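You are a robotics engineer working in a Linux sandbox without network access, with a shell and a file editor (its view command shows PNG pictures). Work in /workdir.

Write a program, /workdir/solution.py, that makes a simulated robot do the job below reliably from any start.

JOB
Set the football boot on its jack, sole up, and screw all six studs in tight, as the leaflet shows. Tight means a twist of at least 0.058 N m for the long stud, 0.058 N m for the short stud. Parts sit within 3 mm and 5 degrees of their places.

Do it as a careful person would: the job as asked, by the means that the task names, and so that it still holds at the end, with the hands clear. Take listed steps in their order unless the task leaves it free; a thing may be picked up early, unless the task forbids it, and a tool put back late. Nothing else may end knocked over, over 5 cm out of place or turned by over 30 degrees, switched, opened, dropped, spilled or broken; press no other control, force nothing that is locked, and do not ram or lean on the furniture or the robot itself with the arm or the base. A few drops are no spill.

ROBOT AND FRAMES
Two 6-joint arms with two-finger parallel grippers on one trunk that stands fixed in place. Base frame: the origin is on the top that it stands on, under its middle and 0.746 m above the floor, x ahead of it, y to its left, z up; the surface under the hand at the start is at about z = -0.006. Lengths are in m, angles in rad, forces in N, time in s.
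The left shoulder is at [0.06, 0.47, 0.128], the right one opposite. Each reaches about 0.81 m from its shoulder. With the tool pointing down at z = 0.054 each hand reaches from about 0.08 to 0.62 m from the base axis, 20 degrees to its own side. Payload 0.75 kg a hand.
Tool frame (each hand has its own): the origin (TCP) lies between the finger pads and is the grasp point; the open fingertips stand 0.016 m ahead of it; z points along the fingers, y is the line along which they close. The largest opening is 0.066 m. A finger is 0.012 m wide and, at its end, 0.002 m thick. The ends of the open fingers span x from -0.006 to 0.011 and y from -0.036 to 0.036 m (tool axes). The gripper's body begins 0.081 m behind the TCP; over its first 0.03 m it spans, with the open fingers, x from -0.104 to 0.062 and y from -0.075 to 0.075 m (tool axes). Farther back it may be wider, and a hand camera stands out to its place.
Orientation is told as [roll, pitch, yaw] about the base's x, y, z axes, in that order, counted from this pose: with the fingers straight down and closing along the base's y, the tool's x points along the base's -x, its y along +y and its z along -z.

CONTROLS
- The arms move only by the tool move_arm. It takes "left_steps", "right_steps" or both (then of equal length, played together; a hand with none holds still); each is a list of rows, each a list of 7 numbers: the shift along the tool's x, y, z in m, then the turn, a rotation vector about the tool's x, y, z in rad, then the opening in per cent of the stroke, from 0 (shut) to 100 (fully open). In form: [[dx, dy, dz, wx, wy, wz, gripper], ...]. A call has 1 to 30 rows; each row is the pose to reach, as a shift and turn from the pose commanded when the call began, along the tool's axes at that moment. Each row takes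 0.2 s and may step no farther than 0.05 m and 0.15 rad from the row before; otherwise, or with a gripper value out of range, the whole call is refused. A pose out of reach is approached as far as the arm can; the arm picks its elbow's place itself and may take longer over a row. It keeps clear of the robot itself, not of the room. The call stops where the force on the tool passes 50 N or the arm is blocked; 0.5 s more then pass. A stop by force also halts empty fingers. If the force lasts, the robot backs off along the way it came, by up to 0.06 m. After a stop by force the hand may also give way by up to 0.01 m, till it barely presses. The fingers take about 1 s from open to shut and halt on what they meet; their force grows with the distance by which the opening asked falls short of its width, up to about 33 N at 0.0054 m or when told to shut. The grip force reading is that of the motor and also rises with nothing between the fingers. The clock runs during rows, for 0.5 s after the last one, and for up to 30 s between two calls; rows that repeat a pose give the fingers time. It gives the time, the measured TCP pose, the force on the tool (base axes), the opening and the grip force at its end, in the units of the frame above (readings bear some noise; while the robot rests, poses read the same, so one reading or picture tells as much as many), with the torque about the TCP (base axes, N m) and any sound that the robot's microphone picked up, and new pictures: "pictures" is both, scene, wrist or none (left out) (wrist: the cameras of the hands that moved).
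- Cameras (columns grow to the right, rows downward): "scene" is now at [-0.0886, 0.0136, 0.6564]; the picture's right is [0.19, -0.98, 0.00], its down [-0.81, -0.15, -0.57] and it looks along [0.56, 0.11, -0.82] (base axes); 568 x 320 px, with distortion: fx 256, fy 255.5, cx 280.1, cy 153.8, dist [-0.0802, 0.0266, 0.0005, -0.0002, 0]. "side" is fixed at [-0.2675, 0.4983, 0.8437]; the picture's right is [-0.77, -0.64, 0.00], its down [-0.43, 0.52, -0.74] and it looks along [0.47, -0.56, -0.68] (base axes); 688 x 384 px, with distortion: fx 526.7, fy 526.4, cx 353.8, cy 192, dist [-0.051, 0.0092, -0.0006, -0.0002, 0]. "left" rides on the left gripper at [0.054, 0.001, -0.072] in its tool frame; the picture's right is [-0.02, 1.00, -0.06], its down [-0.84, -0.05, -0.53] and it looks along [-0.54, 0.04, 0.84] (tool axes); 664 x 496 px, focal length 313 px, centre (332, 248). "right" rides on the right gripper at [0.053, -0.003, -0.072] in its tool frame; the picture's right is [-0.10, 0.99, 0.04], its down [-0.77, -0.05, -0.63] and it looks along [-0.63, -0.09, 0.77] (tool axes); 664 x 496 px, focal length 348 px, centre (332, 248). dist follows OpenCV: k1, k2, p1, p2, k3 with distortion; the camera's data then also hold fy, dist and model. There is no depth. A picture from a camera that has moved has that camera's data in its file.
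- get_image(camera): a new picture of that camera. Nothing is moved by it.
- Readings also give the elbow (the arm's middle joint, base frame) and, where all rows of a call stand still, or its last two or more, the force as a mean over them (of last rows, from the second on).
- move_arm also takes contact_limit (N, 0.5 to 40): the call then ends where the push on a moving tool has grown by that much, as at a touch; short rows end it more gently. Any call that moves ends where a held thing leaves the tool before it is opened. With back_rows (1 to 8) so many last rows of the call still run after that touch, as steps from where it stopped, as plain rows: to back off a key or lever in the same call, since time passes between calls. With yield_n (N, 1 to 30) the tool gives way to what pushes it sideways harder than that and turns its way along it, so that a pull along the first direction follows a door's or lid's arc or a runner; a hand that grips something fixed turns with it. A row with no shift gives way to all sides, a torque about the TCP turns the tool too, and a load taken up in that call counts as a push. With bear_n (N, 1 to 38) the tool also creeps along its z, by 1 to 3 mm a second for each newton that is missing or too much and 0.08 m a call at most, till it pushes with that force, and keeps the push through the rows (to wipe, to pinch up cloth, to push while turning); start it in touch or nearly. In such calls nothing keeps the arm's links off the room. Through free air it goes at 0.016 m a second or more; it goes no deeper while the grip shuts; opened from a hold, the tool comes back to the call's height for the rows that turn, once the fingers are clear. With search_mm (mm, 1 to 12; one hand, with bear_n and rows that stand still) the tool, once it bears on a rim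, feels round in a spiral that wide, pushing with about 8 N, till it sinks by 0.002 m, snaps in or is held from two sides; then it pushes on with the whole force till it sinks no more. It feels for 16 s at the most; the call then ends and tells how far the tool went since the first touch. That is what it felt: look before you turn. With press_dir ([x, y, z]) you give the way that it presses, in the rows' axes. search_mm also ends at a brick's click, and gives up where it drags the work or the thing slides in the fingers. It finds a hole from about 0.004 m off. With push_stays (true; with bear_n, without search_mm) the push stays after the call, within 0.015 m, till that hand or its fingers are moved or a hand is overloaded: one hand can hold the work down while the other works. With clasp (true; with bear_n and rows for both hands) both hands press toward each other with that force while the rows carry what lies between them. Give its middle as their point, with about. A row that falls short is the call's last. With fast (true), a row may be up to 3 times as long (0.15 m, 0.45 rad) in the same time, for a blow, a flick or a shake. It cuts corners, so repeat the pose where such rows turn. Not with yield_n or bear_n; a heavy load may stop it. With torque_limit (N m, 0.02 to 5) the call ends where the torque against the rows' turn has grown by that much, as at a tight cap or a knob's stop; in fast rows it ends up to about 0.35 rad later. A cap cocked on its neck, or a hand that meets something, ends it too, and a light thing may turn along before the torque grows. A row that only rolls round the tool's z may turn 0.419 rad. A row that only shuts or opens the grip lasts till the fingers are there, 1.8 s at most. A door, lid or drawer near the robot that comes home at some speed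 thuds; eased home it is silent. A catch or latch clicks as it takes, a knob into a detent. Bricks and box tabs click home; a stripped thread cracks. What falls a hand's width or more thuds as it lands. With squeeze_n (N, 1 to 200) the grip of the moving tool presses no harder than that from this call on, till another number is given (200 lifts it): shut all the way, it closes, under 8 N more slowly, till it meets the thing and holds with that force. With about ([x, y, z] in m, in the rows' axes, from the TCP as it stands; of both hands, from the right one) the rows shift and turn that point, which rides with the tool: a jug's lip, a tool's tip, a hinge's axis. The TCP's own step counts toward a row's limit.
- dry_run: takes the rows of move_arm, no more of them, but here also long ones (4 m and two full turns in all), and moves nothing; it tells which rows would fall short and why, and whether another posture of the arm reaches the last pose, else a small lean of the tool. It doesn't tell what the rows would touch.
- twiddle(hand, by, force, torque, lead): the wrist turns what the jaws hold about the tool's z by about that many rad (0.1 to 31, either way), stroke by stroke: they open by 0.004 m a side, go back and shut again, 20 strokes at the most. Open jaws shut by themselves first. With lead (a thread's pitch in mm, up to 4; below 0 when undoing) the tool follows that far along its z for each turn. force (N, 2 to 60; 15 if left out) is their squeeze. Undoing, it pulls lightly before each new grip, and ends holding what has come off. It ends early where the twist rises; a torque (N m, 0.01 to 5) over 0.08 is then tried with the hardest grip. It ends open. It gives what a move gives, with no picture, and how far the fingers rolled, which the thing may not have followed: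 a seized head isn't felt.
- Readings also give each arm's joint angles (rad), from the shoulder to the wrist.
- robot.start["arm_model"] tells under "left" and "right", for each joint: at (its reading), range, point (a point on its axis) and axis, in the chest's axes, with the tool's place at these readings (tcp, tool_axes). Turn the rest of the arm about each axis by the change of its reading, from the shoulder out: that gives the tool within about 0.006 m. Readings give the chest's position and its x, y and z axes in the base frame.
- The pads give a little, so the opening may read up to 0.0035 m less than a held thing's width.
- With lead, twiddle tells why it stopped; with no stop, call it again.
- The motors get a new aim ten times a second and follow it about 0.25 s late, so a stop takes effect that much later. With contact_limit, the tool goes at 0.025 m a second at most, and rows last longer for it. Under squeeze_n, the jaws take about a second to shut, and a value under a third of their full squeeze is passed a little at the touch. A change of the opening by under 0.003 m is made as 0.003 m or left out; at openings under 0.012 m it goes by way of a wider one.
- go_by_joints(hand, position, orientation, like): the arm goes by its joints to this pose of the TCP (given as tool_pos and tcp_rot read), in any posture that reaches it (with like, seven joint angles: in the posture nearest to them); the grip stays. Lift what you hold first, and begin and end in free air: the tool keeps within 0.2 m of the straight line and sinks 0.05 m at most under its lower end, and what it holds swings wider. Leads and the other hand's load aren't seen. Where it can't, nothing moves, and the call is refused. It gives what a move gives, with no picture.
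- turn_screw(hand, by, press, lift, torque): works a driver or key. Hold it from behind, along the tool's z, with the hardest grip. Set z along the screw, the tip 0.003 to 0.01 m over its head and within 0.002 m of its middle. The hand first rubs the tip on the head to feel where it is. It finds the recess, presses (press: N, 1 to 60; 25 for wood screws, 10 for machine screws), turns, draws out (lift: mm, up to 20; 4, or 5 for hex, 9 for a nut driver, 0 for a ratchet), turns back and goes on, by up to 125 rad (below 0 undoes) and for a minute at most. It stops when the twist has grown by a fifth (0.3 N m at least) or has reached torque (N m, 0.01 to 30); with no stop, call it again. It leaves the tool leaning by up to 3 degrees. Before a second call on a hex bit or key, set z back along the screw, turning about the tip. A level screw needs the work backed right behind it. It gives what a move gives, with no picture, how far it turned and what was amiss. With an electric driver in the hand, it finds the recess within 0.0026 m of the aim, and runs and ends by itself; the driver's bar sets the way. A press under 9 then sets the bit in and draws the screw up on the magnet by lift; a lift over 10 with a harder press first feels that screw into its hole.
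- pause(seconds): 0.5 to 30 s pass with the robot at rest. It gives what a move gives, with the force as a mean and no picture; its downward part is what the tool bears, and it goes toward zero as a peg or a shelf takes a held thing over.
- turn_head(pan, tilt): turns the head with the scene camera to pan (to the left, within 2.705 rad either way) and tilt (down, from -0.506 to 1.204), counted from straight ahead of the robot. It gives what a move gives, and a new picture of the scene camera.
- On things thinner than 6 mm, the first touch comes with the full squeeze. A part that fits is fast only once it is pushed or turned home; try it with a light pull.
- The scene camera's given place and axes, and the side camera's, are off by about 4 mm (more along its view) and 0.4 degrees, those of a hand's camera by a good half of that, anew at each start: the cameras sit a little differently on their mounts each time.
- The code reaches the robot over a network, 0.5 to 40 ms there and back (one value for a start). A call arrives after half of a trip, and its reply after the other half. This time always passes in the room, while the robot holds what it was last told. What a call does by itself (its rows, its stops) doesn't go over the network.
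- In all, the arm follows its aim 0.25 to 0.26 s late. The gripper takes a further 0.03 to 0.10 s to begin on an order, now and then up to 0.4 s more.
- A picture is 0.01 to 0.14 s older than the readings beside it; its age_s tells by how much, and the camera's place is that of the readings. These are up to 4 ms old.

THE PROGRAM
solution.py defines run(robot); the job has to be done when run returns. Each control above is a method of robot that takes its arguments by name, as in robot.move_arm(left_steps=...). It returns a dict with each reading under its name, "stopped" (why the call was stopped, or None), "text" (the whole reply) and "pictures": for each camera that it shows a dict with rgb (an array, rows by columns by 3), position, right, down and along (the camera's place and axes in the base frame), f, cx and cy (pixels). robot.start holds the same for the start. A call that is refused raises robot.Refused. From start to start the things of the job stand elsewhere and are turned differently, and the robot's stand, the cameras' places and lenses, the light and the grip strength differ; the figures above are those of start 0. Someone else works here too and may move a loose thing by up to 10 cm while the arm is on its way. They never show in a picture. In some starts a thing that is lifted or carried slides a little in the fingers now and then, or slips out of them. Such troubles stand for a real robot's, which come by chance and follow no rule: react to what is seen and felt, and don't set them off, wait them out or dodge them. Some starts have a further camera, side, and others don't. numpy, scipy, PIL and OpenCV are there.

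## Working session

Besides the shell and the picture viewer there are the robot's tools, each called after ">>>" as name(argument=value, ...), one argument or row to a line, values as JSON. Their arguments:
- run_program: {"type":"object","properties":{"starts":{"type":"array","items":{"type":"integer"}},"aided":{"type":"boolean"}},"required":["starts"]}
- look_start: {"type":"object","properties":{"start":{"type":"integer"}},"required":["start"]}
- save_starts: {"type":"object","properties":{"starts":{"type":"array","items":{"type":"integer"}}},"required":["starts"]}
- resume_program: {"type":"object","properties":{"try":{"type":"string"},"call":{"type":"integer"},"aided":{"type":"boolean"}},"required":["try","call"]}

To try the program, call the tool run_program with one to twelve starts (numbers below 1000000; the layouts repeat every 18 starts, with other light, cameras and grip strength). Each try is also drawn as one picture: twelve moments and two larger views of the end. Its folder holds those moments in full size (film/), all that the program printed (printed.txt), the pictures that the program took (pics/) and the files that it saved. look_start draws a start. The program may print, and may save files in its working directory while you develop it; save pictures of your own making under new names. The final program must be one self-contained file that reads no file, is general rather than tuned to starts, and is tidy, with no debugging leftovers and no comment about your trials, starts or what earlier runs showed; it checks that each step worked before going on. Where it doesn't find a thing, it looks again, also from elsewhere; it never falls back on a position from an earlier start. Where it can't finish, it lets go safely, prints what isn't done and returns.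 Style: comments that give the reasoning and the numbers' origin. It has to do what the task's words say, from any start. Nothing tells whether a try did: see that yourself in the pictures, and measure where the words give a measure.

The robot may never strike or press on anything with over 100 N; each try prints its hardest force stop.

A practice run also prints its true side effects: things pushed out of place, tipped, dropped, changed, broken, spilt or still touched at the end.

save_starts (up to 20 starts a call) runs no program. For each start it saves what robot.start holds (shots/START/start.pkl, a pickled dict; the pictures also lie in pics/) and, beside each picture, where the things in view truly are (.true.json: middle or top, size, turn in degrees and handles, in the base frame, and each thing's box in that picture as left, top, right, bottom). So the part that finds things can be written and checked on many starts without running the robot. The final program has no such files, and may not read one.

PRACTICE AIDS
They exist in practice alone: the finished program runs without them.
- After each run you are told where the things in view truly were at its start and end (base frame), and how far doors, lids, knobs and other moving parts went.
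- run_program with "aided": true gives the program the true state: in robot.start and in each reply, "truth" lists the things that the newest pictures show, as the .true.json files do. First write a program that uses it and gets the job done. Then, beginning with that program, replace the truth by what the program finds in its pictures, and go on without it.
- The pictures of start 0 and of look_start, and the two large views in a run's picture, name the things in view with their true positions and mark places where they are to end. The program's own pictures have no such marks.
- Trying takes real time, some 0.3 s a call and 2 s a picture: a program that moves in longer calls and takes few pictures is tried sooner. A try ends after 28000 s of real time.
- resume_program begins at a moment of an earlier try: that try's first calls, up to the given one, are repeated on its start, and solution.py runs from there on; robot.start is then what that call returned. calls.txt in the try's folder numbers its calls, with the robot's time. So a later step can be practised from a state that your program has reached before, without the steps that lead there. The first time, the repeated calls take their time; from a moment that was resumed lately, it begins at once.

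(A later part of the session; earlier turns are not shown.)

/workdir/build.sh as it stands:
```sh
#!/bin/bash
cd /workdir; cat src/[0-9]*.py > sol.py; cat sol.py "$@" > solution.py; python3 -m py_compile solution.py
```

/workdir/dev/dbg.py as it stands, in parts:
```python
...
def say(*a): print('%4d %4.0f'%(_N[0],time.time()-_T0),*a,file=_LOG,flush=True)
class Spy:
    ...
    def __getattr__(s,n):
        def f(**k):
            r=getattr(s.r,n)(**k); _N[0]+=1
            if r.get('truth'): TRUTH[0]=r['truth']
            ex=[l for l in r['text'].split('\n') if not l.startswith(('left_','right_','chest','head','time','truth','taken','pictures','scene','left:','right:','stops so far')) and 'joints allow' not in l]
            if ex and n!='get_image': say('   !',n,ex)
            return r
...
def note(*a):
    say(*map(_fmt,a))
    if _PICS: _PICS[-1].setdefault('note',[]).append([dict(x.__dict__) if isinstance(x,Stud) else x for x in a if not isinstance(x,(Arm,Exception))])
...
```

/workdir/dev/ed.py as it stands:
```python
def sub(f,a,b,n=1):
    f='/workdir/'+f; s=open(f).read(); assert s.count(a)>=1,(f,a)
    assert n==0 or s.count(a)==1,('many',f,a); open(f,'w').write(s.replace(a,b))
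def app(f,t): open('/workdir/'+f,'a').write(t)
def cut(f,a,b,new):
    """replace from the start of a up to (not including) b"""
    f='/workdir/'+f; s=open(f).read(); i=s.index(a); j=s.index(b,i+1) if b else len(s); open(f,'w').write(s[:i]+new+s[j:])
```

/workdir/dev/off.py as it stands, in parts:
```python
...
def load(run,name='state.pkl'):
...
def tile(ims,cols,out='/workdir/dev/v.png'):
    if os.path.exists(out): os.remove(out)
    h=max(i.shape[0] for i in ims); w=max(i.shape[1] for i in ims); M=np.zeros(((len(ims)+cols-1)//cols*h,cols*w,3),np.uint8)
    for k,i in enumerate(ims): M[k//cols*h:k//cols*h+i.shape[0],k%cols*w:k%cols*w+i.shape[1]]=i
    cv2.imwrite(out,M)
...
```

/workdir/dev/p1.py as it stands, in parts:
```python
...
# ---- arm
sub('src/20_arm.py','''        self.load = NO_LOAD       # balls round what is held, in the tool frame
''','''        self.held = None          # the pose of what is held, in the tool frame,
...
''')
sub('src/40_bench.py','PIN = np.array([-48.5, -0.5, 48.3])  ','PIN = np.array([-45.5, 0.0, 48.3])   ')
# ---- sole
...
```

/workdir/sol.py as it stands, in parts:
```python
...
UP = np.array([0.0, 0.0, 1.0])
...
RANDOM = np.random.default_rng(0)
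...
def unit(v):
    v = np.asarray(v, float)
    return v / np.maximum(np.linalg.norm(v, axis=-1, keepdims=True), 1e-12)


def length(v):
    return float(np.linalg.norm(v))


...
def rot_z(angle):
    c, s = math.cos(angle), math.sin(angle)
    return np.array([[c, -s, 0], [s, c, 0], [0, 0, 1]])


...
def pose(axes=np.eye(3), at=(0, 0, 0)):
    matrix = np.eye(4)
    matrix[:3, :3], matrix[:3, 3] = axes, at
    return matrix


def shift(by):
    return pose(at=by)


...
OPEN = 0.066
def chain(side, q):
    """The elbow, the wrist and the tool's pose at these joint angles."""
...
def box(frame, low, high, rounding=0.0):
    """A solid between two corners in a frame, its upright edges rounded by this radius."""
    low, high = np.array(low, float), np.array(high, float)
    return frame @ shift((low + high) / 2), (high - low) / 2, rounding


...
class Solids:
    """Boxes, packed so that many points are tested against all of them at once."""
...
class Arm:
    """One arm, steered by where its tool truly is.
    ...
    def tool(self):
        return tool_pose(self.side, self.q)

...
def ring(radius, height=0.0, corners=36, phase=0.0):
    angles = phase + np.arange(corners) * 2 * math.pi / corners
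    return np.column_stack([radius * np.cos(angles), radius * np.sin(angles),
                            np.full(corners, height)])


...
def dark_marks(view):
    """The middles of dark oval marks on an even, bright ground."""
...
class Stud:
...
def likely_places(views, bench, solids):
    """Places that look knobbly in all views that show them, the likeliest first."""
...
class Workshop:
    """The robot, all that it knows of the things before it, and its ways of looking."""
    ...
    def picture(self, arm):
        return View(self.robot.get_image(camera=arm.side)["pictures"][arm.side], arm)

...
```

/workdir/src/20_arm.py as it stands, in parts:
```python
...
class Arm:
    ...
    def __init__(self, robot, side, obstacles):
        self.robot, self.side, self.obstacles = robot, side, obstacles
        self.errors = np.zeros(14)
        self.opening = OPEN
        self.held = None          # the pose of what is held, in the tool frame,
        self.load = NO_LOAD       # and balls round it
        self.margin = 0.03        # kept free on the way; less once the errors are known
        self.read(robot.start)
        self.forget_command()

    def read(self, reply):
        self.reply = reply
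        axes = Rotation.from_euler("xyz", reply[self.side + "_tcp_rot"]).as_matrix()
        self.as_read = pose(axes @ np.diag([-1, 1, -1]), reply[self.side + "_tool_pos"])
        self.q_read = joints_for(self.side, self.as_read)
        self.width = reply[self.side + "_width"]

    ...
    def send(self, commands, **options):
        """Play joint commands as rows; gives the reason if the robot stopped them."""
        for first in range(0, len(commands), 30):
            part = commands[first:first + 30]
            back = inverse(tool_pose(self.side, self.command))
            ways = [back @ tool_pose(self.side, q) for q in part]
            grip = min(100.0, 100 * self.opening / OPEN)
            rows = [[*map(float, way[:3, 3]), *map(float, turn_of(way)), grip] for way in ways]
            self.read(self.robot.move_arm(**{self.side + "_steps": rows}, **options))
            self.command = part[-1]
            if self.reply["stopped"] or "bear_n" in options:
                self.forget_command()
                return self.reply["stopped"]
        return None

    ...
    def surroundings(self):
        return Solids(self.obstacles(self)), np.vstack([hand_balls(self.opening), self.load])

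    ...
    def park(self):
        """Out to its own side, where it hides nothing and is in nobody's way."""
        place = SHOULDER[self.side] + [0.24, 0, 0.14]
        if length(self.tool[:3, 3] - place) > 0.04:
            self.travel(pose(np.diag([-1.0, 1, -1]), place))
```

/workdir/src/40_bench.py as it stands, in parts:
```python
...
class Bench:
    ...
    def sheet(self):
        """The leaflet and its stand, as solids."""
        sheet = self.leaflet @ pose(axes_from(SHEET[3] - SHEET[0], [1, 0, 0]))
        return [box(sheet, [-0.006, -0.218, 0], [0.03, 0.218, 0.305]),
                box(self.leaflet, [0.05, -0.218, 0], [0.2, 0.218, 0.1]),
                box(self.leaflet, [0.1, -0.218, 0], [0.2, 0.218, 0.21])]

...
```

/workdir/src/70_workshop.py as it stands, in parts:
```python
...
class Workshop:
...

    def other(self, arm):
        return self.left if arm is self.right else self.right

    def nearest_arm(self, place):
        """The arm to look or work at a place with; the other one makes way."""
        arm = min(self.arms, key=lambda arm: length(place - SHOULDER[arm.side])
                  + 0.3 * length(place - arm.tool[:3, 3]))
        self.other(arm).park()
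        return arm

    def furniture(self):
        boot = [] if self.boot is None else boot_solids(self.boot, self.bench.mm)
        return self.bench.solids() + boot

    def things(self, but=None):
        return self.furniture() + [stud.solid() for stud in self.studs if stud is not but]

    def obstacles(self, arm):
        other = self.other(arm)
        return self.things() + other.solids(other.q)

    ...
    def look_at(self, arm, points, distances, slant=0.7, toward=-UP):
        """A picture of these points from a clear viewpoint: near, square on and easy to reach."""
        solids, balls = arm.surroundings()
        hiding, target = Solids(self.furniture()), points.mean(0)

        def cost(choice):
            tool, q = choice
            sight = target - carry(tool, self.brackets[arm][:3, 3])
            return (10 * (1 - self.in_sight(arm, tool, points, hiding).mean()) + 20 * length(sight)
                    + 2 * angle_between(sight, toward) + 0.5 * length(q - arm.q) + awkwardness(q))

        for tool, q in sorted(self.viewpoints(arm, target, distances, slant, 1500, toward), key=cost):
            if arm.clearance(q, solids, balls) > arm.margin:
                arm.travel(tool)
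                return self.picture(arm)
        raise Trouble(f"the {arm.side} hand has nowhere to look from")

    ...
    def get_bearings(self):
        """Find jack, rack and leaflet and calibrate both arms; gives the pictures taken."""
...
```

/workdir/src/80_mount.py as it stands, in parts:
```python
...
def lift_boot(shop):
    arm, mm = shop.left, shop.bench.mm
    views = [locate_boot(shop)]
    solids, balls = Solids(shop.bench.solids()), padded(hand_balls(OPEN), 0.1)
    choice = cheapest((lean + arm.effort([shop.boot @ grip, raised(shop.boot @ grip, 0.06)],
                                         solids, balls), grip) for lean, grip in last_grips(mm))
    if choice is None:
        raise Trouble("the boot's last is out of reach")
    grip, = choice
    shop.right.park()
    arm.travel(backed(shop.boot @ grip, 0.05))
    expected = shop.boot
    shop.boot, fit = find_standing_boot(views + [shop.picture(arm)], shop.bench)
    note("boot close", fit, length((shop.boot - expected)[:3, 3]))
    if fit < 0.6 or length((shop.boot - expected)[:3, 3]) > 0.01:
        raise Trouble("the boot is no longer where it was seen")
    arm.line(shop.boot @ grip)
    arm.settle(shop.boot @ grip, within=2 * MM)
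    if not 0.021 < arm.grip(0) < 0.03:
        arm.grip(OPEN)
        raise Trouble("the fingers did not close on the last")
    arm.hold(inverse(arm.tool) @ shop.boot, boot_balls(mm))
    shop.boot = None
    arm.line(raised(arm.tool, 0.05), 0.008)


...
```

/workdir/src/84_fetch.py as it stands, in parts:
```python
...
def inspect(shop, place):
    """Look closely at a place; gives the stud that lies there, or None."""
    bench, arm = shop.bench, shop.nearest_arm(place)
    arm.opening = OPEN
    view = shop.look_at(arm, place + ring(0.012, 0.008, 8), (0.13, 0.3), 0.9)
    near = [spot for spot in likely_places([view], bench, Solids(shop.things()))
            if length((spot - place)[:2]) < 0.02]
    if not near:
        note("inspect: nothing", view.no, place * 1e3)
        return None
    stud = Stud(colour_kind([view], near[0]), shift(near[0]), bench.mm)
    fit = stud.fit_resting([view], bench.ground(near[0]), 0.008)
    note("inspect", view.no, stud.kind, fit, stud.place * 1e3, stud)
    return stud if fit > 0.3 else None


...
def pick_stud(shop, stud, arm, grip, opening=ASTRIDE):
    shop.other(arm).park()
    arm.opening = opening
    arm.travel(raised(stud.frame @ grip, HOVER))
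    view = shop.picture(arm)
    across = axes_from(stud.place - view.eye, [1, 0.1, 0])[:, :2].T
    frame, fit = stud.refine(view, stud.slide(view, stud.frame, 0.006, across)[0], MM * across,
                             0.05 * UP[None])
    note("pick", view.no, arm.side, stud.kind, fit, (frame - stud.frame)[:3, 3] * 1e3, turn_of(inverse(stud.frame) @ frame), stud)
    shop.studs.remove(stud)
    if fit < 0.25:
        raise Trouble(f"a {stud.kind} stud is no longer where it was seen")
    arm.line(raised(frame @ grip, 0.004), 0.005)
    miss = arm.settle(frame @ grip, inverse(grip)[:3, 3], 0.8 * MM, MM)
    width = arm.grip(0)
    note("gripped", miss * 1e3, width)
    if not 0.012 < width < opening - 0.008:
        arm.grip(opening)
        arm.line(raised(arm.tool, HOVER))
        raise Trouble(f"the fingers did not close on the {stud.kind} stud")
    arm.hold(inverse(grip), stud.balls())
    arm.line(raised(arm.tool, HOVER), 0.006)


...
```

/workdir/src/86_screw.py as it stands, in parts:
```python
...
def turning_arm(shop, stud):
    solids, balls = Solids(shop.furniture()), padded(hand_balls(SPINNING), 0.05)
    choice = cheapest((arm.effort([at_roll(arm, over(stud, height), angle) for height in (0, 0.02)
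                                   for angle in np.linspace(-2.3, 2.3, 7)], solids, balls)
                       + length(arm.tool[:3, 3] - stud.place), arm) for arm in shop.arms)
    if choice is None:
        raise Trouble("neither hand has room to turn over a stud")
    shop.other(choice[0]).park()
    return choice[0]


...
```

View /workdir/dev/v.png

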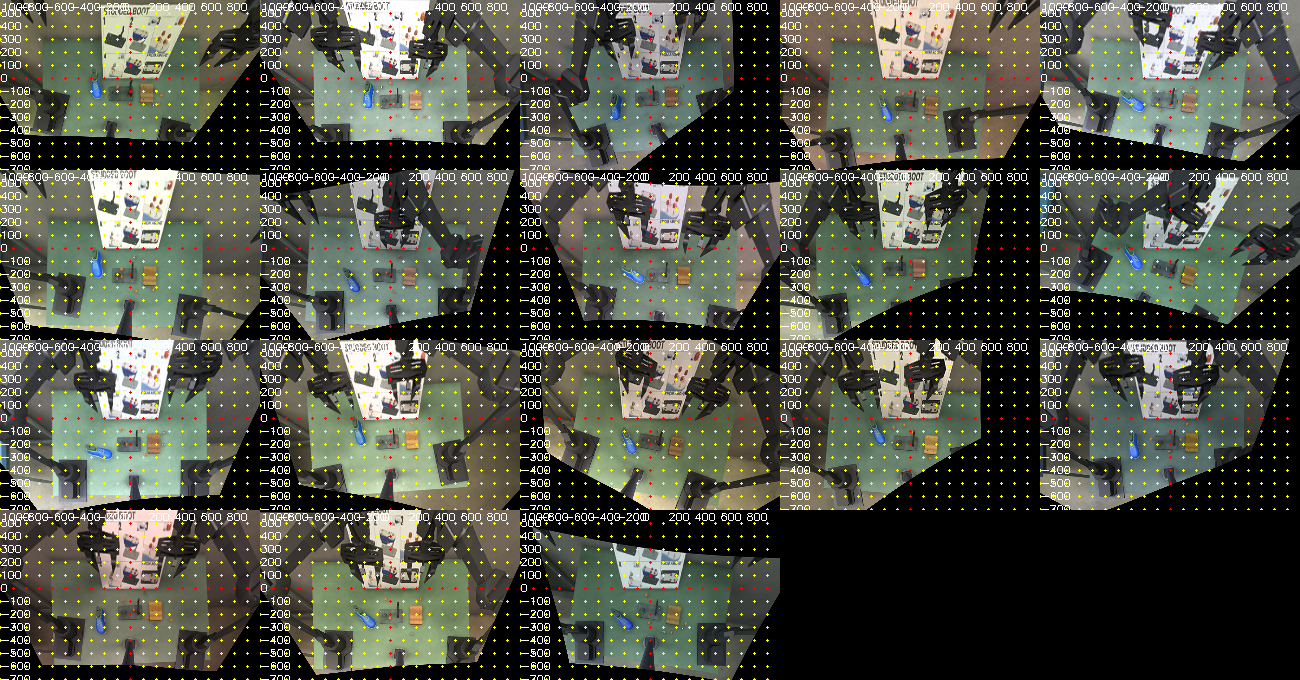

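```bash
cd /workdir; cat > dev/e18.py <<'E'
def run(robot):
    w=Workshop(robot); a=w.left; np.set_printoptions(precision=2,suppress=True); print(a.q,chain('left',a.q)[1],a.tool[:3,3],robot.start['left_wrist_force'])
    r=robot.turn_head(pan=.5,tilt=.6); cv2.imwrite('a.png',r['pictures']['scene']['rgb'][...,::-1]); cv2.imwrite('b.png',w.picture(a).rgb[...,::-1])
E
./build.sh dev/e18.py
```

```text
(no output)
```

>>> resume_program(
  try="020_start4",
  call=73,
)

```text
start 4: the program crashed; ended at 179 s after 0 calls; force stops 1, the hardest at 50 N; side effects: none; picture: runs/021_start4/film.png
truly, at the start (base frame, m): football boot middle [0.157, 0.244, 0.038], turned -111.0 degrees; long stud middle [0.295, 0.054, 0.004], turned 76.0 degrees; long stud middle [0.34, -0.04, 0.004], turned -82.0 degrees; short stud middle [0.153, 0.032, 0.004], turned 70.0 degrees; short stud middle [0.384, -0.156, 0.004], turned -48.0 degrees; short stud middle [0.298, 0.141, 0.004], turned -5.0 degrees; short stud middle [0.253, -0.081, 0.004], turned -77.0 degrees; leaflet middle [0.503, 0.044, 0.129], turned -76.0 degrees
truly, at the end (base frame, m): football boot middle [0.157, 0.244, 0.038], turned -111.0 degrees; long stud middle [0.295, 0.054, 0.004], turned 76.0 degrees; long stud middle [0.34, -0.04, 0.004], turned -82.0 degrees; short stud middle [0.153, 0.032, 0.004], turned 70.0 degrees; short stud middle [0.384, -0.156, 0.004], turned -48.0 degrees; short stud middle [0.298, 0.141, 0.004], turned -5.0 degrees; short stud middle [0.253, -0.081, 0.004], turned -77.0 degrees; leaflet middle [0.503, 0.044, 0.129], turned -76.0 degrees
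Traceback (most recent call last):
  File "solution.py", line 2174, in run
    w=Workshop(robot); a=w.left; np.set_printoptions(precision=2,suppress=True); print(a.q,chain('left',a.q)[1],a.tool[:3,3],robot.start['left_wrist_force'])
  File "solution.py", line 1352, in __init__
    self.brackets = {arm: View(robot.start["pictures"][arm.side], arm).bracket
                               ~~~~~~~~~~~~~~~~~~~~~~~^^^^^^^^^^
KeyError: 'left'
```

>>> resume_program(
  try="020_start0",
  call=180,
)

```text
start 0: the program crashed; ended at 392 s after 0 calls; force stops 1, the hardest at 50 N; side effects: none; picture: runs/022_start0/film.png
truly, at the start (base frame, m): football boot middle [0.278, 0.18, 0.034], turned -162.0 degrees; long stud middle [0.246, -0.271, 0.002], turned -180.0 degrees; long stud middle [0.353, -0.266, 0.002], turned 103.0 degrees; short stud middle [0.303, 0.022, 0.011], turned 146.0 degrees; short stud middle [0.208, -0.091, 0.002], turned 4.0 degrees; short stud middle [0.258, -0.304, 0.002], turned -148.0 degrees; short stud middle [0.328, -0.309, 0.002], turned -128.0 degrees; leaflet middle [0.494, -0.037, 0.127], turned -77.0 degrees
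truly, at the end (base frame, m): football boot middle [0.278, 0.18, 0.034], turned -162.0 degrees; long stud middle [0.246, -0.271, 0.002], turned -180.0 degrees; long stud middle [0.353, -0.266, 0.002], turned 103.0 degrees; short stud middle [0.303, 0.022, 0.011], turned 146.0 degrees; short stud middle [0.208, -0.091, 0.002], turned 4.0 degrees; short stud middle [0.258, -0.304, 0.002], turned -148.0 degrees; short stud middle [0.328, -0.309, 0.002], turned -128.0 degrees; leaflet middle [0.494, -0.037, 0.127], turned -77.0 degrees
Traceback (most recent call last):
  File "solution.py", line 2174, in run
    w=Workshop(robot); a=w.left; np.set_printoptions(precision=2,suppress=True); print(a.q,chain('left',a.q)[1],a.tool[:3,3],robot.start['left_wrist_force'])
  File "solution.py", line 1352, in __init__
    self.brackets = {arm: View(robot.start["pictures"][arm.side], arm).bracket
                               ~~~~~~~~~~~~~~~~~~~~~~~^^^^^^^^^^
KeyError: 'left'
```

```bash
cd /workdir; cat > dev/e18.py <<'E'
def run(robot):
    a=Arm(robot,'left',None); np.set_printoptions(precision=2,suppress=True); print(a.q,chain('left',a.q)[1],a.tool[:3,3],robot.start['left_wrist_force'])
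E
./build.sh dev/e18.py
```

```text
(no output)
```

>>> resume_program(
  try="020_start4",
  call=73,
)

```text
start 4: the program ran to its end; ended at 179 s after 0 calls; force stops 1, the hardest at 50 N; side effects: none; picture: runs/023_start4/film.png
truly, at the start (base frame, m): football boot middle [0.157, 0.244, 0.038], turned -111.0 degrees; long stud middle [0.295, 0.054, 0.004], turned 76.0 degrees; long stud middle [0.34, -0.04, 0.004], turned -82.0 degrees; short stud middle [0.153, 0.032, 0.004], turned 70.0 degrees; short stud middle [0.384, -0.156, 0.004], turned -48.0 degrees; short stud middle [0.298, 0.141, 0.004], turned -5.0 degrees; short stud middle [0.253, -0.081, 0.004], turned -77.0 degrees; leaflet middle [0.503, 0.044, 0.129], turned -76.0 degrees
truly, at the end (base frame, m): football boot middle [0.157, 0.244, 0.038], turned -111.0 degrees; long stud middle [0.295, 0.054, 0.004], turned 76.0 degrees; long stud middle [0.34, -0.04, 0.004], turned -82.0 degrees; short stud middle [0.153, 0.032, 0.004], turned 70.0 degrees; short stud middle [0.384, -0.156, 0.004], turned -48.0 degrees; short stud middle [0.298, 0.141, 0.004], turned -5.0 degrees; short stud middle [0.253, -0.081, 0.004], turned -77.0 degrees; leaflet middle [0.503, 0.044, 0.129], turned -76.0 degrees
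[-0.15  0.29  1.4  -0.7   1.12 -0.8 ] [0.5  0.41 0.36] [0.55 0.28 0.22] [2.5, -1.3, -1.6]
```

>>> resume_program(
  try="020_start0",
  call=180,
)

```text
start 0: the program ran to its end; ended at 392 s after 0 calls; force stops 1, the hardest at 50 N; side effects: none; picture: runs/024_start0/film.png
truly, at the start (base frame, m): football boot middle [0.278, 0.18, 0.034], turned -162.0 degrees; long stud middle [0.246, -0.271, 0.002], turned -180.0 degrees; long stud middle [0.353, -0.266, 0.002], turned 103.0 degrees; short stud middle [0.303, 0.022, 0.011], turned 146.0 degrees; short stud middle [0.208, -0.091, 0.002], turned 4.0 degrees; short stud middle [0.258, -0.304, 0.002], turned -148.0 degrees; short stud middle [0.328, -0.309, 0.002], turned -128.0 degrees; leaflet middle [0.494, -0.037, 0.127], turned -77.0 degrees
truly, at the end (base frame, m): football boot middle [0.278, 0.18, 0.034], turned -162.0 degrees; long stud middle [0.246, -0.271, 0.002], turned -180.0 degrees; long stud middle [0.353, -0.266, 0.002], turned 103.0 degrees; short stud middle [0.303, 0.022, 0.011], turned 146.0 degrees; short stud middle [0.208, -0.091, 0.002], turned 4.0 degrees; short stud middle [0.258, -0.304, 0.002], turned -148.0 degrees; short stud middle [0.328, -0.309, 0.002], turned -128.0 degrees; leaflet middle [0.494, -0.037, 0.127], turned -77.0 degrees
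[-0.29  0.41  0.98 -0.81  1.25 -0.1 ] [0.51 0.34 0.43] [0.55 0.18 0.31] [-0.7, 0.0, -0.2]
```

```bash
cd /workdir; grep -v "  step\|inspect\|regrip" runs/020_start2/log.txt | cut -c1-170 | sed 's/ sag.*//' | sed -n '8,100p'
```

```text
 219  377 TROUBLE the sole of the lifted boot is not to be seen
 226  412 passing [-2.57  0.21  4.06] [0.02 0.03 0.02]
 228  417 nearer False
 238  429 TROUBLE the fingers did not close on the boot's waist
 243  460 passing [14.84  3.1  -5.76] [-0.01 -0.13 -0.  ]
 246  471 nearer False
 255  487 held [ 0.65  5.96 -0.35] [-0.02  0.    0.  ]
 258  500 held [-0.39 -7.35 -0.51] [ 0.01  0.   -0.  ]
 263  512    ! move_arm ['the right tool went since the first touch: [0.0007, -0.0013, -0.016]', 'stopped in row 5 (right hand): it sank and bears again, or is held from 
 263  512 searched [ 0.17 -1.67 -0.71]
 267  516 seated [ 0.1  -2.01  0.07] [-0.01 -0.01 -0.01]
 267  516 checkpoint 267 next stud
 267  517 plan left 2 slant 55.000
 270  523 pick 96 left short 0.552 [-0.31 -0.29  0.48] [ 0. -0. -0.] est y60 t89 | truth ('short', [0.143, 0.116, 0.003], 60.0, 90)
 277  528 gripped [ 1.14  0.76 -0.57] 0.015
 280  536 in hand 97 0.391 [ 0.2  -0.23  0.1 ] [-0.04 -0.   -0.01]
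 280  536 socket 97 0.694 [-2.69  2.39  0.31]
 284  541 down [-0.04 -0.05 -0.26] [0.02 0.11 0.45] w14.8 g33 F[0.2 2.3 4.6] T[ 0.11  0.02 -0.06] 
 285  542 socket 98 0.713 [-0.15  0.15 -0.06]
 287  544 socket 99 0.726 [-1.6   1.74  0.45]
 287  544 tug 1.437 [ 1.16  2.82 -0.22] est y-54 t1 | truth ('short', [0.224, -0.006, 0.115], 37.0, 1)
 290  548 in hand 100 0.402 [ 0.1  -0.35  0.15] [-0.03 -0.    0.13]
 290  548 socket 100 0.705 [-1.98  1.01 -0.21]
 296  555 down [ 0.04  0.27 -0.  ] [-0.4  -0.88  0.44] w14.8 g32 F[-0.7  0.9  4.5] T[ 0.2   0.12 -0.06] 
 297  557 socket 101 0.715 [ 0.6  -0.56  0.17]
 299  559 socket 102 0.719 [ 0.04 -0.05 -0.01]
 299  559 tug 3.591 [ 2.59  2.29 -0.81] est y-47 t1 | truth ('short', [0.222, -0.006, 0.116], 42.0, 1)
 302  562 in hand 103 0.396 [ 0.09  0.94 -0.36] [-0.03  0.    0.04]
 302  562 socket 103 0.699 [-0.13 -0.07 -0.21]
 306  568 down [-0.23 -0.4  -0.7 ] [ 0.94 -0.58  0.34] w14.8 g33 F[1.  0.5 2.2] T[ 0.16  0.05 -0.04] 
 307  569 socket 104 0.714 [ 0.76 -0.71  0.23]
 309  572 socket 105 0.726 [0.04 0.01 0.17]
 309  572 tug 4.004 [ 2.68  3.26 -1.22] est y-53 t1 | truth ('short', [0.222, -0.005, 0.116], 35.0, 1)
 312  575 in hand 106 0.375 [-0.35 -0.13  0.07] [-0.03  0.01 -0.04]
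 312  576 socket 106 0.687 [ 0.22 -0.02  0.26]
 317  582 down [0.83 0.05 0.47] [-0.32  0.14  0.22] w14.8 g33 F[-0.9 -0.3  4.1] T[0.04 0.1  0.  ] 
 318  583 socket 107 0.726 [ 0.52  0.25 -0.03]
 320  585 socket 108 0.731 [0.18 1.31 1.06]
 320  585 tug 0.276 [-0.1   0.45 -1.18] est y-46 t1 | truth ('short', [0.225, -0.006, 0.114], 41.0, 1)
 323  588 checkpoint 323 started
 327  593 socket 109 0.709 [0.49 1.13 0.62]
 327  593 socket 110 0.684 [-0.13 -0.51  0.19]
 327  593 standing 109 0.487 0.510 [-0.36 -0.16 10.45] gap 5.107 -0.000 est y71 t0 | truth ('short', [0.224, -0.007, 0.113], 42.0, 0)
 419  695   readings [0.38 0.35 0.4  0.33] 0.121
 425  701 socket 111 0.688 [-0.01 -0.76 -2.24]
 425  701 socket 112 0.697 [ 0.54  0.38 -1.61]
 425  702 standing 111 0.509 0.515 [-0.24 -0.11  4.98] gap -0.370 0.009 est y105 t0 | truth ('short', [0.225, -0.007, 0.108], 75.0, 0)
 425  702 checkpoint 425 next stud
 425  702 plan right 0 slant 55.000
 428  707 pick 113 right short 0.501 [-0.57  0.23 -0.81] [0.   0.02 0.  ] est y142 t89 | truth ('short', [0.144, -0.25, 0.003], 143.0, 90)
 435  712 gripped [ 0.02 -0.91 -1.84] 0.015
 438  718 in hand 114 0.411 [ 1.18 -1.19  0.51] [-0.04 -0.   -0.05]
 438  718 socket 114 0.683 [ 0.57 -2.46 -1.47]
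 445  726 down [ 0.17 -0.04  0.56] [-0.54  0.02  0.13] w14.8 g33 F[-2.  -3.1  3.5] T[ 0.25  0.05 -0.04] 
 446  727 socket 115 0.737 [ 0.27 -0.16 -0.18]
 448  728 socket 116 0.729 [0.05 0.83 0.92]
 448  728 tug 0.235 [ 0.88  0.65 -0.32] est y-119 t1 | truth ('short', [0.21, -0.047, 0.114], -32.0, 0)
 451  731 checkpoint 451 started
 455  736 socket 117 0.627 [ 0.45 -0.17  0.46]
 455  736 socket 118 0.680 [ 1.31  1.53 -1.01]
 455  736 standing 117 0.543 0.499 [ 0.37 -0.23 10.65] gap 5.306 0.012 est y118 t0 | truth ('short', [0.21, -0.048, 0.113], -32.0, 0)
 529  830   readings [0.32 0.32 0.37 0.39] 0.118
 535  835 socket 119 0.633 [-0.87 -1.27  2.92]
 535  835 socket 120 0.691 [0.04 0.3  1.09]
 535  835 standing 119 0.479 0.505 [ 0.33 -0.07  4.73] gap -0.612 0.005 est y95 t0 | truth ('short', [0.21, -0.048, 0.107], 6.0, 0)
 535  835 checkpoint 535 next stud
 535  836 plan right 1 slant 72.000
 537  838 pick 121 right short 0.569 [ 0.24  1.72 -0.33] [0.   0.01 0.  ] est y3 t89 | truth ('short', [0.294, -0.166, 0.003], 3.0, 90)
 540  840 gripped [-0.13 -0.   -0.19] 0.015
 544  851 in hand 122 0.453 [ 1.18 -0.24  0.15] [-0.03  0.    0.  ]
 544  851 socket 122 0.605 [-1.04  0.02  2.57]
 548  856 down [ 0.26 -0.3  -0.27] [ 0.25 -0.85 -0.18] w14.4 g33 F[-3.1 -5.1  6. ] T[-0.04 -0.19 -0.01] 
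 549  857 socket 123 0.558 [ 0.14 -0.62  0.37]
 551  859 socket 124 0.578 [-0.03  0.74  0.14]
 551  859 tug 2.029 [1.46 0.96 0.13] est y-149 t1 | truth ('short', [0.25, -0.057, 0.114], -78.0, 0)
 554  863 in hand 125 0.320 [-0.04 -0.2   0.28] [-0.05 -0.    0.56]
 554  863 socket 125 0.184 [ 1.91 -0.96 -0.49]
 554  863 TROUBLE the sole is not to be seen where it should be
 554  863 plan right 1 slant 40.000
 557  870 pick 126 right short 0.329 [ 0.28  2.2  -0.53] [0. 0. 0.] est y16 t48 | truth ('short', [0.107, -0.066, 0.003], -162.0, 90)
 560  872 gripped [-0.79  0.08  0.05] 0.015
 564  883 in hand 127 0.206 [-0.17  0.39 -0.11] [ 0.24  0.05 -0.13]
 564  883 socket 127 0.187 [-3.46 -4.63  0.91]
 564  883 TROUBLE the sole is not to be seen where it should be
 565  886    ! move_arm ['heard: thud']
 644  997 pick 165 right short 0.520 [1.73 0.15 0.01] [-0.   -0.04  0.05] est y-88 t141 | truth ('short', [0.345, -0.086, 0.006], 155.0, 139)
 647  999 gripped [ 0.75 -0.09 -0.43] 0.015
 653 1013    ! move_arm ['stopped in row 2 (right hand): the force on the tool passed its limit at 50 N (the readings are from after the stop); the commanded pose is now 
 653 1013 TROUBLE the right arm was stopped in row 2 (right hand): the force on the tool passed its limit at 50 N (the readings are from after the stop); the commanded po
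 738 1129 plan right 3 slant 47.000
 740 1132 pick 203 right short 0.196 [2.69 2.41 1.62] [-0.    0.04  0.03] est y-151 t48 | truth ('long ', [0.262, -0.278, 0.003], 11.0, 90)
 740 1132 TROUBLE a short stud is no longer where it was seen
 819 1240 TROUBLE no short stud lies within reach
```

```bash
cd /workdir/dev; python3 - <<'E'
from off import *
w,V,S=load('020_start2'); b=w.bench; ims=[]
for v in V:
    if 205<v.call<262:
        im=v.rgb[...,::-1].copy()
        for p in dark_marks(v): cv2.circle(im,(int(p[0]),int(p[1])),12,(255,0,255),1)
        cv2.putText(im,'%d c%d w%.1f'%(v.no,v.call,v.width*1e3),(2,25),0,.9,(0,255,255),2); ims.append(cv2.resize(im,None,fx=.55,fy=.55,interpolation=cv2.INTER_AREA))
tile(ims[-8:],4)
E
sed -n 208,240p ../runs/020_start2/calls.txt | tr '\n' ';'
```

```text
208 446.7 s move_arm;209 455.2 s move_arm;210 460.5 s move_arm;211 465.4 s move_arm;212 465.4 s get_image;213 474.2 s move_arm;214 480.8 s move_arm;215 487.3 s move_arm;216 493.8 s move_arm;217 497.1 s move_arm;218 499.8 s move_arm;219 499.8 s get_image;220 508.4 s move_arm;221 515.0 s move_arm;222 516.7 s move_arm;223 523.5 s move_arm;224 530.0 s move_arm;225 532.2 s move_arm;226 532.2 s get_image;227 536.8 s move_arm;228 536.8 s get_image;229 538.0 s move_arm;230 539.7 s move_arm;231 540.7 s move_arm;232 541.6 s move_arm;233 542.5 s move_arm;234 543.4 s move_arm;235 544.3 s move_arm;236 545.2 s move_arm;237 546.1 s move_arm;238 547.9 s move_arm;239 556.4 s move_arm;240 558.9 s move_arm;
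```

View /workdir/dev/v.png

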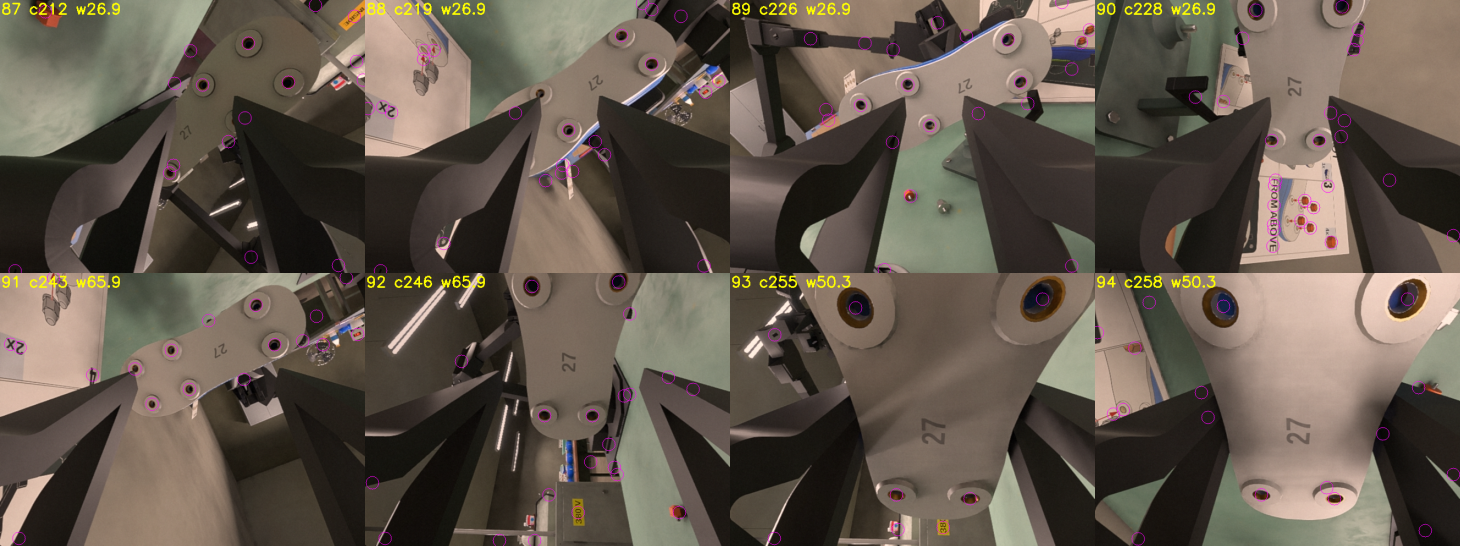

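```bash
cd /workdir/dev; python3 - <<'E'
from ed import *
sub('src/20_arm.py','''        self.errors = np.zeros(14)
''','''        self.other = None         # the other arm
        self.errors = np.zeros(14)
''')
sub('src/20_arm.py','''            self.command = part[-1]
''','''            self.other.read(self.reply)     # it sags when it is handed a load
            self.command = part[-1]
''')
sub('src/70_workshop.py','''        self.brackets = {''','''        self.left.other, self.right.other = self.right, self.left
        self.brackets = {''')
cut('src/70_workshop.py','    def other(self, arm):','    def nearest_arm','')
sub('src/70_workshop.py','''        other = self.other(arm)
        return self.things() + other.solids(other.q)''','''        return self.things() + arm.other.solids(arm.other.q)''')
sub('src/70_workshop.py','self.other(arm)','arm.other',0)
sub('src/84_fetch.py','shop.other(arm)','arm.other',0)
sub('src/86_screw.py','shop.other(choice[0])','choice[0].other',0)
sub('src/70_workshop.py','''        solids, balls = arm.surroundings()
        hiding''','''        arm.opening = OPEN
        solids, balls = arm.surroundings()
        hiding''')
sub('src/84_fetch.py','''    arm.opening = OPEN
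    view = shop.look_at''','''    view = shop.look_at''')
sub('src/80_mount.py','''    shop.right.park()
    arm.travel''','''    shop.right.park()
    arm.opening = OPEN
    arm.travel''')
sub('src/40_bench.py','''        """The leaflet and its stand, as solids."""
''','''        """The leaflet and its stand; and a wall that may be right behind, square to the jack."""
        wall = pose(self.jack[:3, :3], self.leaflet[:3, 3])
''')
sub('src/40_bench.py','''[0.2, 0.218, 0.21])]''','''[0.2, 0.218, 0.21]),
                box(wall, [-2, 0.2, -1], [2, 1, 2])]''')
sub('dev/dbg.py',"if ex and n!='get_image': say('   !',n,ex)","if ex and n!='get_image': say('   !',n,[e[:110] for e in ex],*[(h,r[h+'_tool_pos'],r[h+'_joint angles']) for h in ('left','right') if h+'_steps' in k and 'bear_n' not in k])")
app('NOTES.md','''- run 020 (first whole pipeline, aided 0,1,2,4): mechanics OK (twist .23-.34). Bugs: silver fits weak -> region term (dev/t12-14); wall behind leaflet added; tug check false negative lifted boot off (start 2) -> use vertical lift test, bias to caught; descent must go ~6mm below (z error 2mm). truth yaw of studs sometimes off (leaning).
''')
E
cat > e19.py <<'E'
def _run(robot):
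    shop=Workshop(robot); T={}
    views=shop.get_bearings(); b=shop.bench
    for p in _PICS:
        for t in p['truth'] or []:
            if 'stud' in t['name']: T[tuple(np.round(t['centre'],2))]=t
    places=likely_places(views,b,Solids(shop.furniture()))
    note('ranks',[ (t['name'][0],next((k for k,p in enumerate(places) if length((p-t['centre'])[:2])<.018),None)) for t in T.values()],b.numbers)
    for t in T.values():
        place=np.array(t['centre']); arm=shop.nearest_arm(place); toward=-UP
        for k in range(2 if 'short' in t['name'] else 4):
            v=shop.look_at(arm,place+ring(0.012,0.008,8),(0.13,0.3),0.9,toward)
            note('inspect',v.no,'',0,place,Stud('long',shift(place),b.mm))
            toward=unit(-UP+.6*rot_z(RANDOM.uniform(0,6.3))[:,0])
E
../build.sh dev/dbg.py dev/e19.py
```

```text
(no output)
```

>>> run_program(
  starts=[21,23,24,25,26,27,28,29,30,31,32,35],
  aided=true,
)

```text
start 21: the program ran to its end; ended at 152 s after 68 calls; force stops 0; side effects: none; picture: runs/025_start21/film.png
truly, at the start (base frame, m): football boot middle [0.241, 0.068, 0.035], turned -172.0 degrees; long stud middle [0.208, -0.017, 0.004], turned 18.0 degrees; long stud middle [0.294, -0.23, 0.004], turned 125.0 degrees; short stud middle [0.348, -0.078, 0.004], turned -94.0 degrees; short stud middle [0.35, -0.211, 0.004], turned -153.0 degrees; short stud middle [0.343, -0.126, 0.004], turned -113.0 degrees; short stud middle [0.125, -0.242, 0.004], turned 139.0 degrees; leaflet middle [0.551, -0.174, 0.129], turned -99.0 degrees
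truly, at the end (base frame, m): football boot middle [0.241, 0.068, 0.035], turned -172.0 degrees; long stud middle [0.208, -0.017, 0.004], turned 18.0 degrees; long stud middle [0.294, -0.23, 0.004], turned 125.0 degrees; short stud middle [0.348, -0.078, 0.004], turned -94.0 degrees; short stud middle [0.35, -0.211, 0.004], turned -153.0 degrees; short stud middle [0.343, -0.126, 0.004], turned -113.0 degrees; short stud middle [0.125, -0.242, 0.004], turned 139.0 degrees

start 23: the program ran to its end; ended at 176 s after 70 calls; force stops 0; side effects: none; picture: runs/025_start23/film.png
truly, at the start (base frame, m): football boot middle [0.266, 0.287, 0.04], turned -173.0 degrees; long stud middle [0.381, 0.026, 0.007], turned 169.0 degrees; long stud middle [0.19, 0.123, 0.017], turned 15.0 degrees; short stud middle [0.126, -0.032, 0.007], turned 146.0 degrees; short stud middle [0.265, 0.103, 0.017], turned 157.0 degrees; short stud middle [0.16, -0.157, 0.007], turned -97.0 degrees; short stud middle [0.208, 0.093, 0.017], turned -9.0 degrees
truly, at the end (base frame, m): football boot middle [0.266, 0.287, 0.04], turned -173.0 degrees; long stud middle [0.381, 0.026, 0.007], turned 169.0 degrees; long stud middle [0.19, 0.123, 0.017], turned 15.0 degrees; short stud middle [0.126, -0.032, 0.007], turned 146.0 degrees; short stud middle [0.265, 0.103, 0.017], turned 157.0 degrees; short stud middle [0.16, -0.157, 0.007], turned -97.0 degrees; short stud middle [0.208, 0.093, 0.017], turned -9.0 degrees; leaflet middle [0.537, 0.082, 0.132], turned -80.0 degrees

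start 24: the program ran to its end; ended at 184 s after 73 calls; force stops 0; side effects: none; picture: runs/025_start24/film.png
truly, at the start (base frame, m): football boot middle [0.233, 0.288, 0.029], turned -157.0 degrees; long stud middle [0.306, -0.076, -0.002], turned -85.0 degrees; long stud middle [0.189, 0.12, -0.002], turned 96.0 degrees; short stud middle [0.417, -0.075, -0.002], turned 46.0 degrees; short stud middle [0.151, -0.025, -0.002], turned 93.0 degrees; short stud middle [0.314, 0.139, -0.001], turned 179.0 degrees; short stud middle [0.291, 0.024, 0.007], turned 60.0 degrees
truly, at the end (base frame, m): football boot middle [0.233, 0.288, 0.029], turned -157.0 degrees; long stud middle [0.306, -0.076, -0.002], turned -85.0 degrees; long stud middle [0.189, 0.12, -0.002], turned 96.0 degrees; short stud middle [0.418, -0.133, -0.002], turned 43.0 degrees; short stud middle [0.151, -0.025, -0.002], turned 93.0 degrees; short stud middle [0.314, 0.139, -0.001], turned 179.0 degrees; short stud middle [0.291, 0.024, 0.007], turned 60.0 degrees; leaflet middle [0.576, -0.009, 0.124], turned -94.0 degrees

start 25: the program ran to its end; ended at 190 s after 73 calls; force stops 0; side effects: none; picture: runs/025_start25/film.png
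truly, at the start (base frame, m): football boot middle [0.287, 0.248, 0.032], turned -110.0 degrees; long stud middle [0.265, -0.012, 0.001], turned -67.0 degrees; long stud middle [0.237, 0.04, 0.001], turned 105.0 degrees; short stud middle [0.224, -0.047, 0.001], turned -122.0 degrees; short stud middle [0.47, -0.179, 0.001], turned 62.0 degrees; short stud middle [0.286, 0.102, 0.01], turned 49.0 degrees; short stud middle [0.483, -0.114, 0.001], turned -61.0 degrees; leaflet middle [0.612, 0.174, 0.126], turned -80.0 degrees
truly, at the end (base frame, m): football boot middle [0.287, 0.248, 0.032], turned -110.0 degrees; long stud middle [0.265, -0.012, 0.001], turned -67.0 degrees; long stud middle [0.237, 0.04, 0.001], turned 105.0 degrees; short stud middle [0.224, -0.047, 0.001], turned -122.0 degrees; short stud middle [0.47, -0.179, 0.001], turned 62.0 degrees; short stud middle [0.286, 0.102, 0.01], turned 49.0 degrees; short stud middle [0.483, -0.114, 0.001], turned -61.0 degrees; leaflet middle [0.612, 0.174, 0.126], turned -80.0 degrees

start 26: the program ran to its end; ended at 158 s after 68 calls; force stops 0; side effects: none; picture: runs/025_start26/film.png
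truly, at the start (base frame, m): football boot middle [0.276, 0.222, 0.037], turned -154.0 degrees; long stud middle [0.194, -0.173, 0.005], turned 167.0 degrees; long stud middle [0.287, -0.052, 0.015], turned -51.0 degrees; short stud middle [0.308, -0.163, 0.005], turned 40.0 degrees; short stud middle [0.368, -0.078, 0.005], turned 149.0 degrees; short stud middle [0.229, 0.08, 0.005], turned 148.0 degrees; short stud middle [0.291, -0.323, 0.005], turned 81.0 degrees; leaflet middle [0.532, -0.184, 0.131], turned -98.0 degrees
truly, at the end (base frame, m): football boot middle [0.276, 0.222, 0.037], turned -154.0 degrees; long stud middle [0.194, -0.173, 0.005], turned 167.0 degrees; long stud middle [0.287, -0.052, 0.015], turned -51.0 degrees; short stud middle [0.308, -0.163, 0.005], turned 40.0 degrees; short stud middle [0.368, -0.078, 0.005], turned 149.0 degrees; short stud middle [0.229, 0.08, 0.005], turned 148.0 degrees; short stud middle [0.291, -0.323, 0.005], turned 81.0 degrees; leaflet middle [0.532, -0.184, 0.131], turned -98.0 degrees

start 27: the program ran to its end; ended at 157 s after 69 calls; force stops 0; side effects: none; picture: runs/025_start27/film.png
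truly, at the start (base frame, m): football boot middle [0.226, 0.215, 0.039], turned -118.0 degrees; long stud middle [0.277, -0.036, 0.016], turned 35.0 degrees; long stud middle [0.282, -0.301, 0.006], turned 55.0 degrees; short stud middle [0.344, -0.071, 0.016], turned 7.0 degrees; short stud middle [0.315, -0.12, 0.006], turned -107.0 degrees; short stud middle [0.247, 0.047, 0.016], turned 64.0 degrees; short stud middle [0.234, -0.223, 0.006], turned 134.0 degrees; leaflet middle [0.524, 0.059, 0.132], turned -60.0 degrees
truly, at the end (base frame, m): football boot middle [0.226, 0.215, 0.039], turned -118.0 degrees; long stud middle [0.277, -0.036, 0.016], turned 35.0 degrees; long stud middle [0.328, -0.326, 0.006], turned 47.0 degrees; short stud middle [0.344, -0.071, 0.016], turned 7.0 degrees; short stud middle [0.315, -0.12, 0.006], turned -107.0 degrees; short stud middle [0.247, 0.047, 0.016], turned 64.0 degrees; short stud middle [0.234, -0.223, 0.006], turned 134.0 degrees; leaflet middle [0.524, 0.059, 0.132], turned -60.0 degrees

start 28: the program ran to its end; ended at 164 s after 68 calls; force stops 0; side effects: none; picture: runs/025_start28/film.png
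truly, at the start (base frame, m): football boot middle [0.219, 0.255, 0.033], turned -104.0 degrees; long stud middle [0.378, -0.231, 0.001], turned 82.0 degrees; long stud middle [0.285, -0.225, 0.001], turned 105.0 degrees; short stud middle [0.405, 0.096, 0.001], turned -136.0 degrees; short stud middle [0.398, -0.055, 0.001], turned -13.0 degrees; short stud middle [0.281, 0.055, 0.01], turned -9.0 degrees; short stud middle [0.207, -0.093, 0.001], turned -161.0 degrees; leaflet middle [0.581, 0.027, 0.126], turned -90.0 degrees
truly, at the end (base frame, m): football boot middle [0.219, 0.255, 0.033], turned -104.0 degrees; long stud middle [0.378, -0.231, 0.001], turned 82.0 degrees; long stud middle [0.285, -0.225, 0.001], turned 105.0 degrees; short stud middle [0.405, 0.096, 0.001], turned -136.0 degrees; short stud middle [0.398, -0.055, 0.001], turned -13.0 degrees; short stud middle [0.281, 0.055, 0.01], turned -9.0 degrees; short stud middle [0.207, -0.093, 0.001], turned -161.0 degrees; leaflet middle [0.581, 0.027, 0.126], turned -90.0 degrees

start 29: the program ran to its end; ended at 174 s after 67 calls; force stops 0; side effects: none; picture: runs/025_start29/film.png
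truly, at the start (base frame, m): football boot middle [0.359, 0.169, 0.03], turned 176.0 degrees; long stud middle [0.336, -0.126, -0.001], turned 157.0 degrees; long stud middle [0.253, -0.013, 0.008], turned 175.0 degrees; short stud middle [0.357, -0.234, -0.001], turned 121.0 degrees; short stud middle [0.155, 0.024, -0.001], turned 52.0 degrees; short stud middle [0.247, -0.091, 0.008], turned -151.0 degrees; short stud middle [0.106, -0.209, -0.001], turned -177.0 degrees; leaflet middle [0.522, -0.101, 0.124], turned -100.0 degrees
truly, at the end (base frame, m): football boot middle [0.359, 0.169, 0.03], turned 176.0 degrees; long stud middle [0.336, -0.126, -0.001], turned 157.0 degrees; long stud middle [0.253, -0.013, 0.008], turned 175.0 degrees; short stud middle [0.357, -0.234, -0.001], turned 121.0 degrees; short stud middle [0.155, 0.024, -0.001], turned 52.0 degrees; short stud middle [0.247, -0.091, 0.008], turned -151.0 degrees; short stud middle [0.106, -0.209, -0.001], turned -177.0 degrees; leaflet middle [0.522, -0.101, 0.124], turned -100.0 degrees

start 30: the program ran to its end; ended at 177 s after 67 calls; force stops 0; side effects: none; picture: runs/025_start30/film.png
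truly, at the start (base frame, m): football boot middle [0.208, 0.14, 0.034], turned -138.0 degrees; long stud middle [0.213, -0.08, 0.002], turned 7.0 degrees; long stud middle [0.369, -0.038, 0.002], turned 11.0 degrees; short stud middle [0.281, -0.045, 0.011], turned -5.0 degrees; short stud middle [0.27, 0.007, 0.011], turned 52.0 degrees; short stud middle [0.38, -0.176, 0.002], turned -93.0 degrees; short stud middle [0.188, -0.14, 0.002], turned -96.0 degrees; leaflet middle [0.529, 0.082, 0.127], turned -71.0 degrees
truly, at the end (base frame, m): football boot middle [0.208, 0.14, 0.034], turned -138.0 degrees; long stud middle [0.213, -0.08, 0.002], turned 7.0 degrees; long stud middle [0.39, -0.12, 0.002], turned -61.0 degrees; short stud middle [0.281, -0.045, 0.011], turned -5.0 degrees; short stud middle [0.27, 0.007, 0.011], turned 52.0 degrees; short stud middle [0.38, -0.176, 0.002], turned -93.0 degrees; short stud middle [0.188, -0.14, 0.002], turned -96.0 degrees; leaflet middle [0.529, 0.082, 0.127], turned -71.0 degrees

start 31: the program ran to its end; ended at 154 s after 66 calls; force stops 0; side effects: none; picture: runs/025_start31/film.png
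truly, at the start (base frame, m): football boot middle [0.363, 0.158, 0.034], turned -167.0 degrees; long stud middle [0.28, 0.068, 0.002], turned -93.0 degrees; long stud middle [0.175, 0.052, 0.002], turned -126.0 degrees; short stud middle [0.333, -0.101, 0.002], turned 142.0 degrees; short stud middle [0.117, -0.195, 0.002], turned -161.0 degrees; short stud middle [0.396, -0.045, 0.002], turned -58.0 degrees; short stud middle [0.388, 0.037, 0.002], turned -30.0 degrees; leaflet middle [0.537, -0.117, 0.128], turned -99.0 degrees
truly, at the end (base frame, m): football boot middle [0.363, 0.158, 0.034], turned -167.0 degrees; long stud middle [0.28, 0.068, 0.002], turned -93.0 degrees; long stud middle [0.175, 0.052, 0.002], turned -126.0 degrees; short stud middle [0.333, -0.101, 0.002], turned 142.0 degrees; short stud middle [0.117, -0.195, 0.002], turned -161.0 degrees; short stud middle [0.396, -0.045, 0.002], turned -58.0 degrees; short stud middle [0.388, 0.037, 0.002], turned -30.0 degrees; leaflet middle [0.537, -0.117, 0.128], turned -99.0 degrees

start 32: the program ran to its end; ended at 167 s after 70 calls; force stops 0; side effects: none; picture: runs/025_start32/film.png
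truly, at the start (base frame, m): football boot middle [0.236, 0.244, 0.035], turned 175.0 degrees; long stud middle [0.315, -0.022, 0.003], turned 5.0 degrees; long stud middle [0.193, -0.117, 0.003], turned 5.0 degrees; short stud middle [0.254, -0.109, 0.003], turned -33.0 degrees; short stud middle [0.373, -0.169, 0.003], turned -127.0 degrees; short stud middle [0.165, 0.02, 0.003], turned -176.0 degrees; short stud middle [0.268, 0.101, 0.003], turned 51.0 degrees; leaflet middle [0.524, -0.055, 0.128], turned -95.0 degrees
truly, at the end (base frame, m): football boot middle [0.236, 0.244, 0.035], turned 175.0 degrees; long stud middle [0.315, -0.022, 0.003], turned 5.0 degrees; long stud middle [0.123, -0.081, 0.003], turned 17.0 degrees; short stud middle [0.254, -0.109, 0.003], turned -33.0 degrees; short stud middle [0.373, -0.169, 0.003], turned -127.0 degrees; short stud middle [0.165, 0.02, 0.003], turned -176.0 degrees; short stud middle [0.268, 0.101, 0.003], turned 51.0 degrees; leaflet middle [0.524, -0.055, 0.128], turned -95.0 degrees

start 35: the program ran to its end; ended at 174 s after 69 calls; force stops 0; side effects: none; picture: runs/025_start35/film.png
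truly, at the start (base frame, m): football boot middle [0.173, 0.209, 0.033], turned -134.0 degrees; long stud middle [0.094, -0.102, 0.001], turned 89.0 degrees; long stud middle [0.127, -0.245, 0.001], turned -179.0 degrees; short stud middle [0.372, 0.034, 0.001], turned 112.0 degrees; short stud middle [0.091, -0.159, 0.001], turned -101.0 degrees; short stud middle [0.163, 0.009, 0.001], turned 109.0 degrees; short stud middle [0.161, -0.268, 0.001], turned -127.0 degrees
truly, at the end (base frame, m): football boot middle [0.173, 0.209, 0.033], turned -134.0 degrees; long stud middle [0.094, -0.102, 0.001], turned 89.0 degrees; long stud middle [0.127, -0.245, 0.001], turned -179.0 degrees; short stud middle [0.372, 0.034, 0.001], turned 112.0 degrees; short stud middle [0.091, -0.159, 0.001], turned -101.0 degrees; short stud middle [0.163, 0.009, 0.001], turned 109.0 degrees; short stud middle [0.161, -0.268, 0.001], turned -127.0 degrees
```

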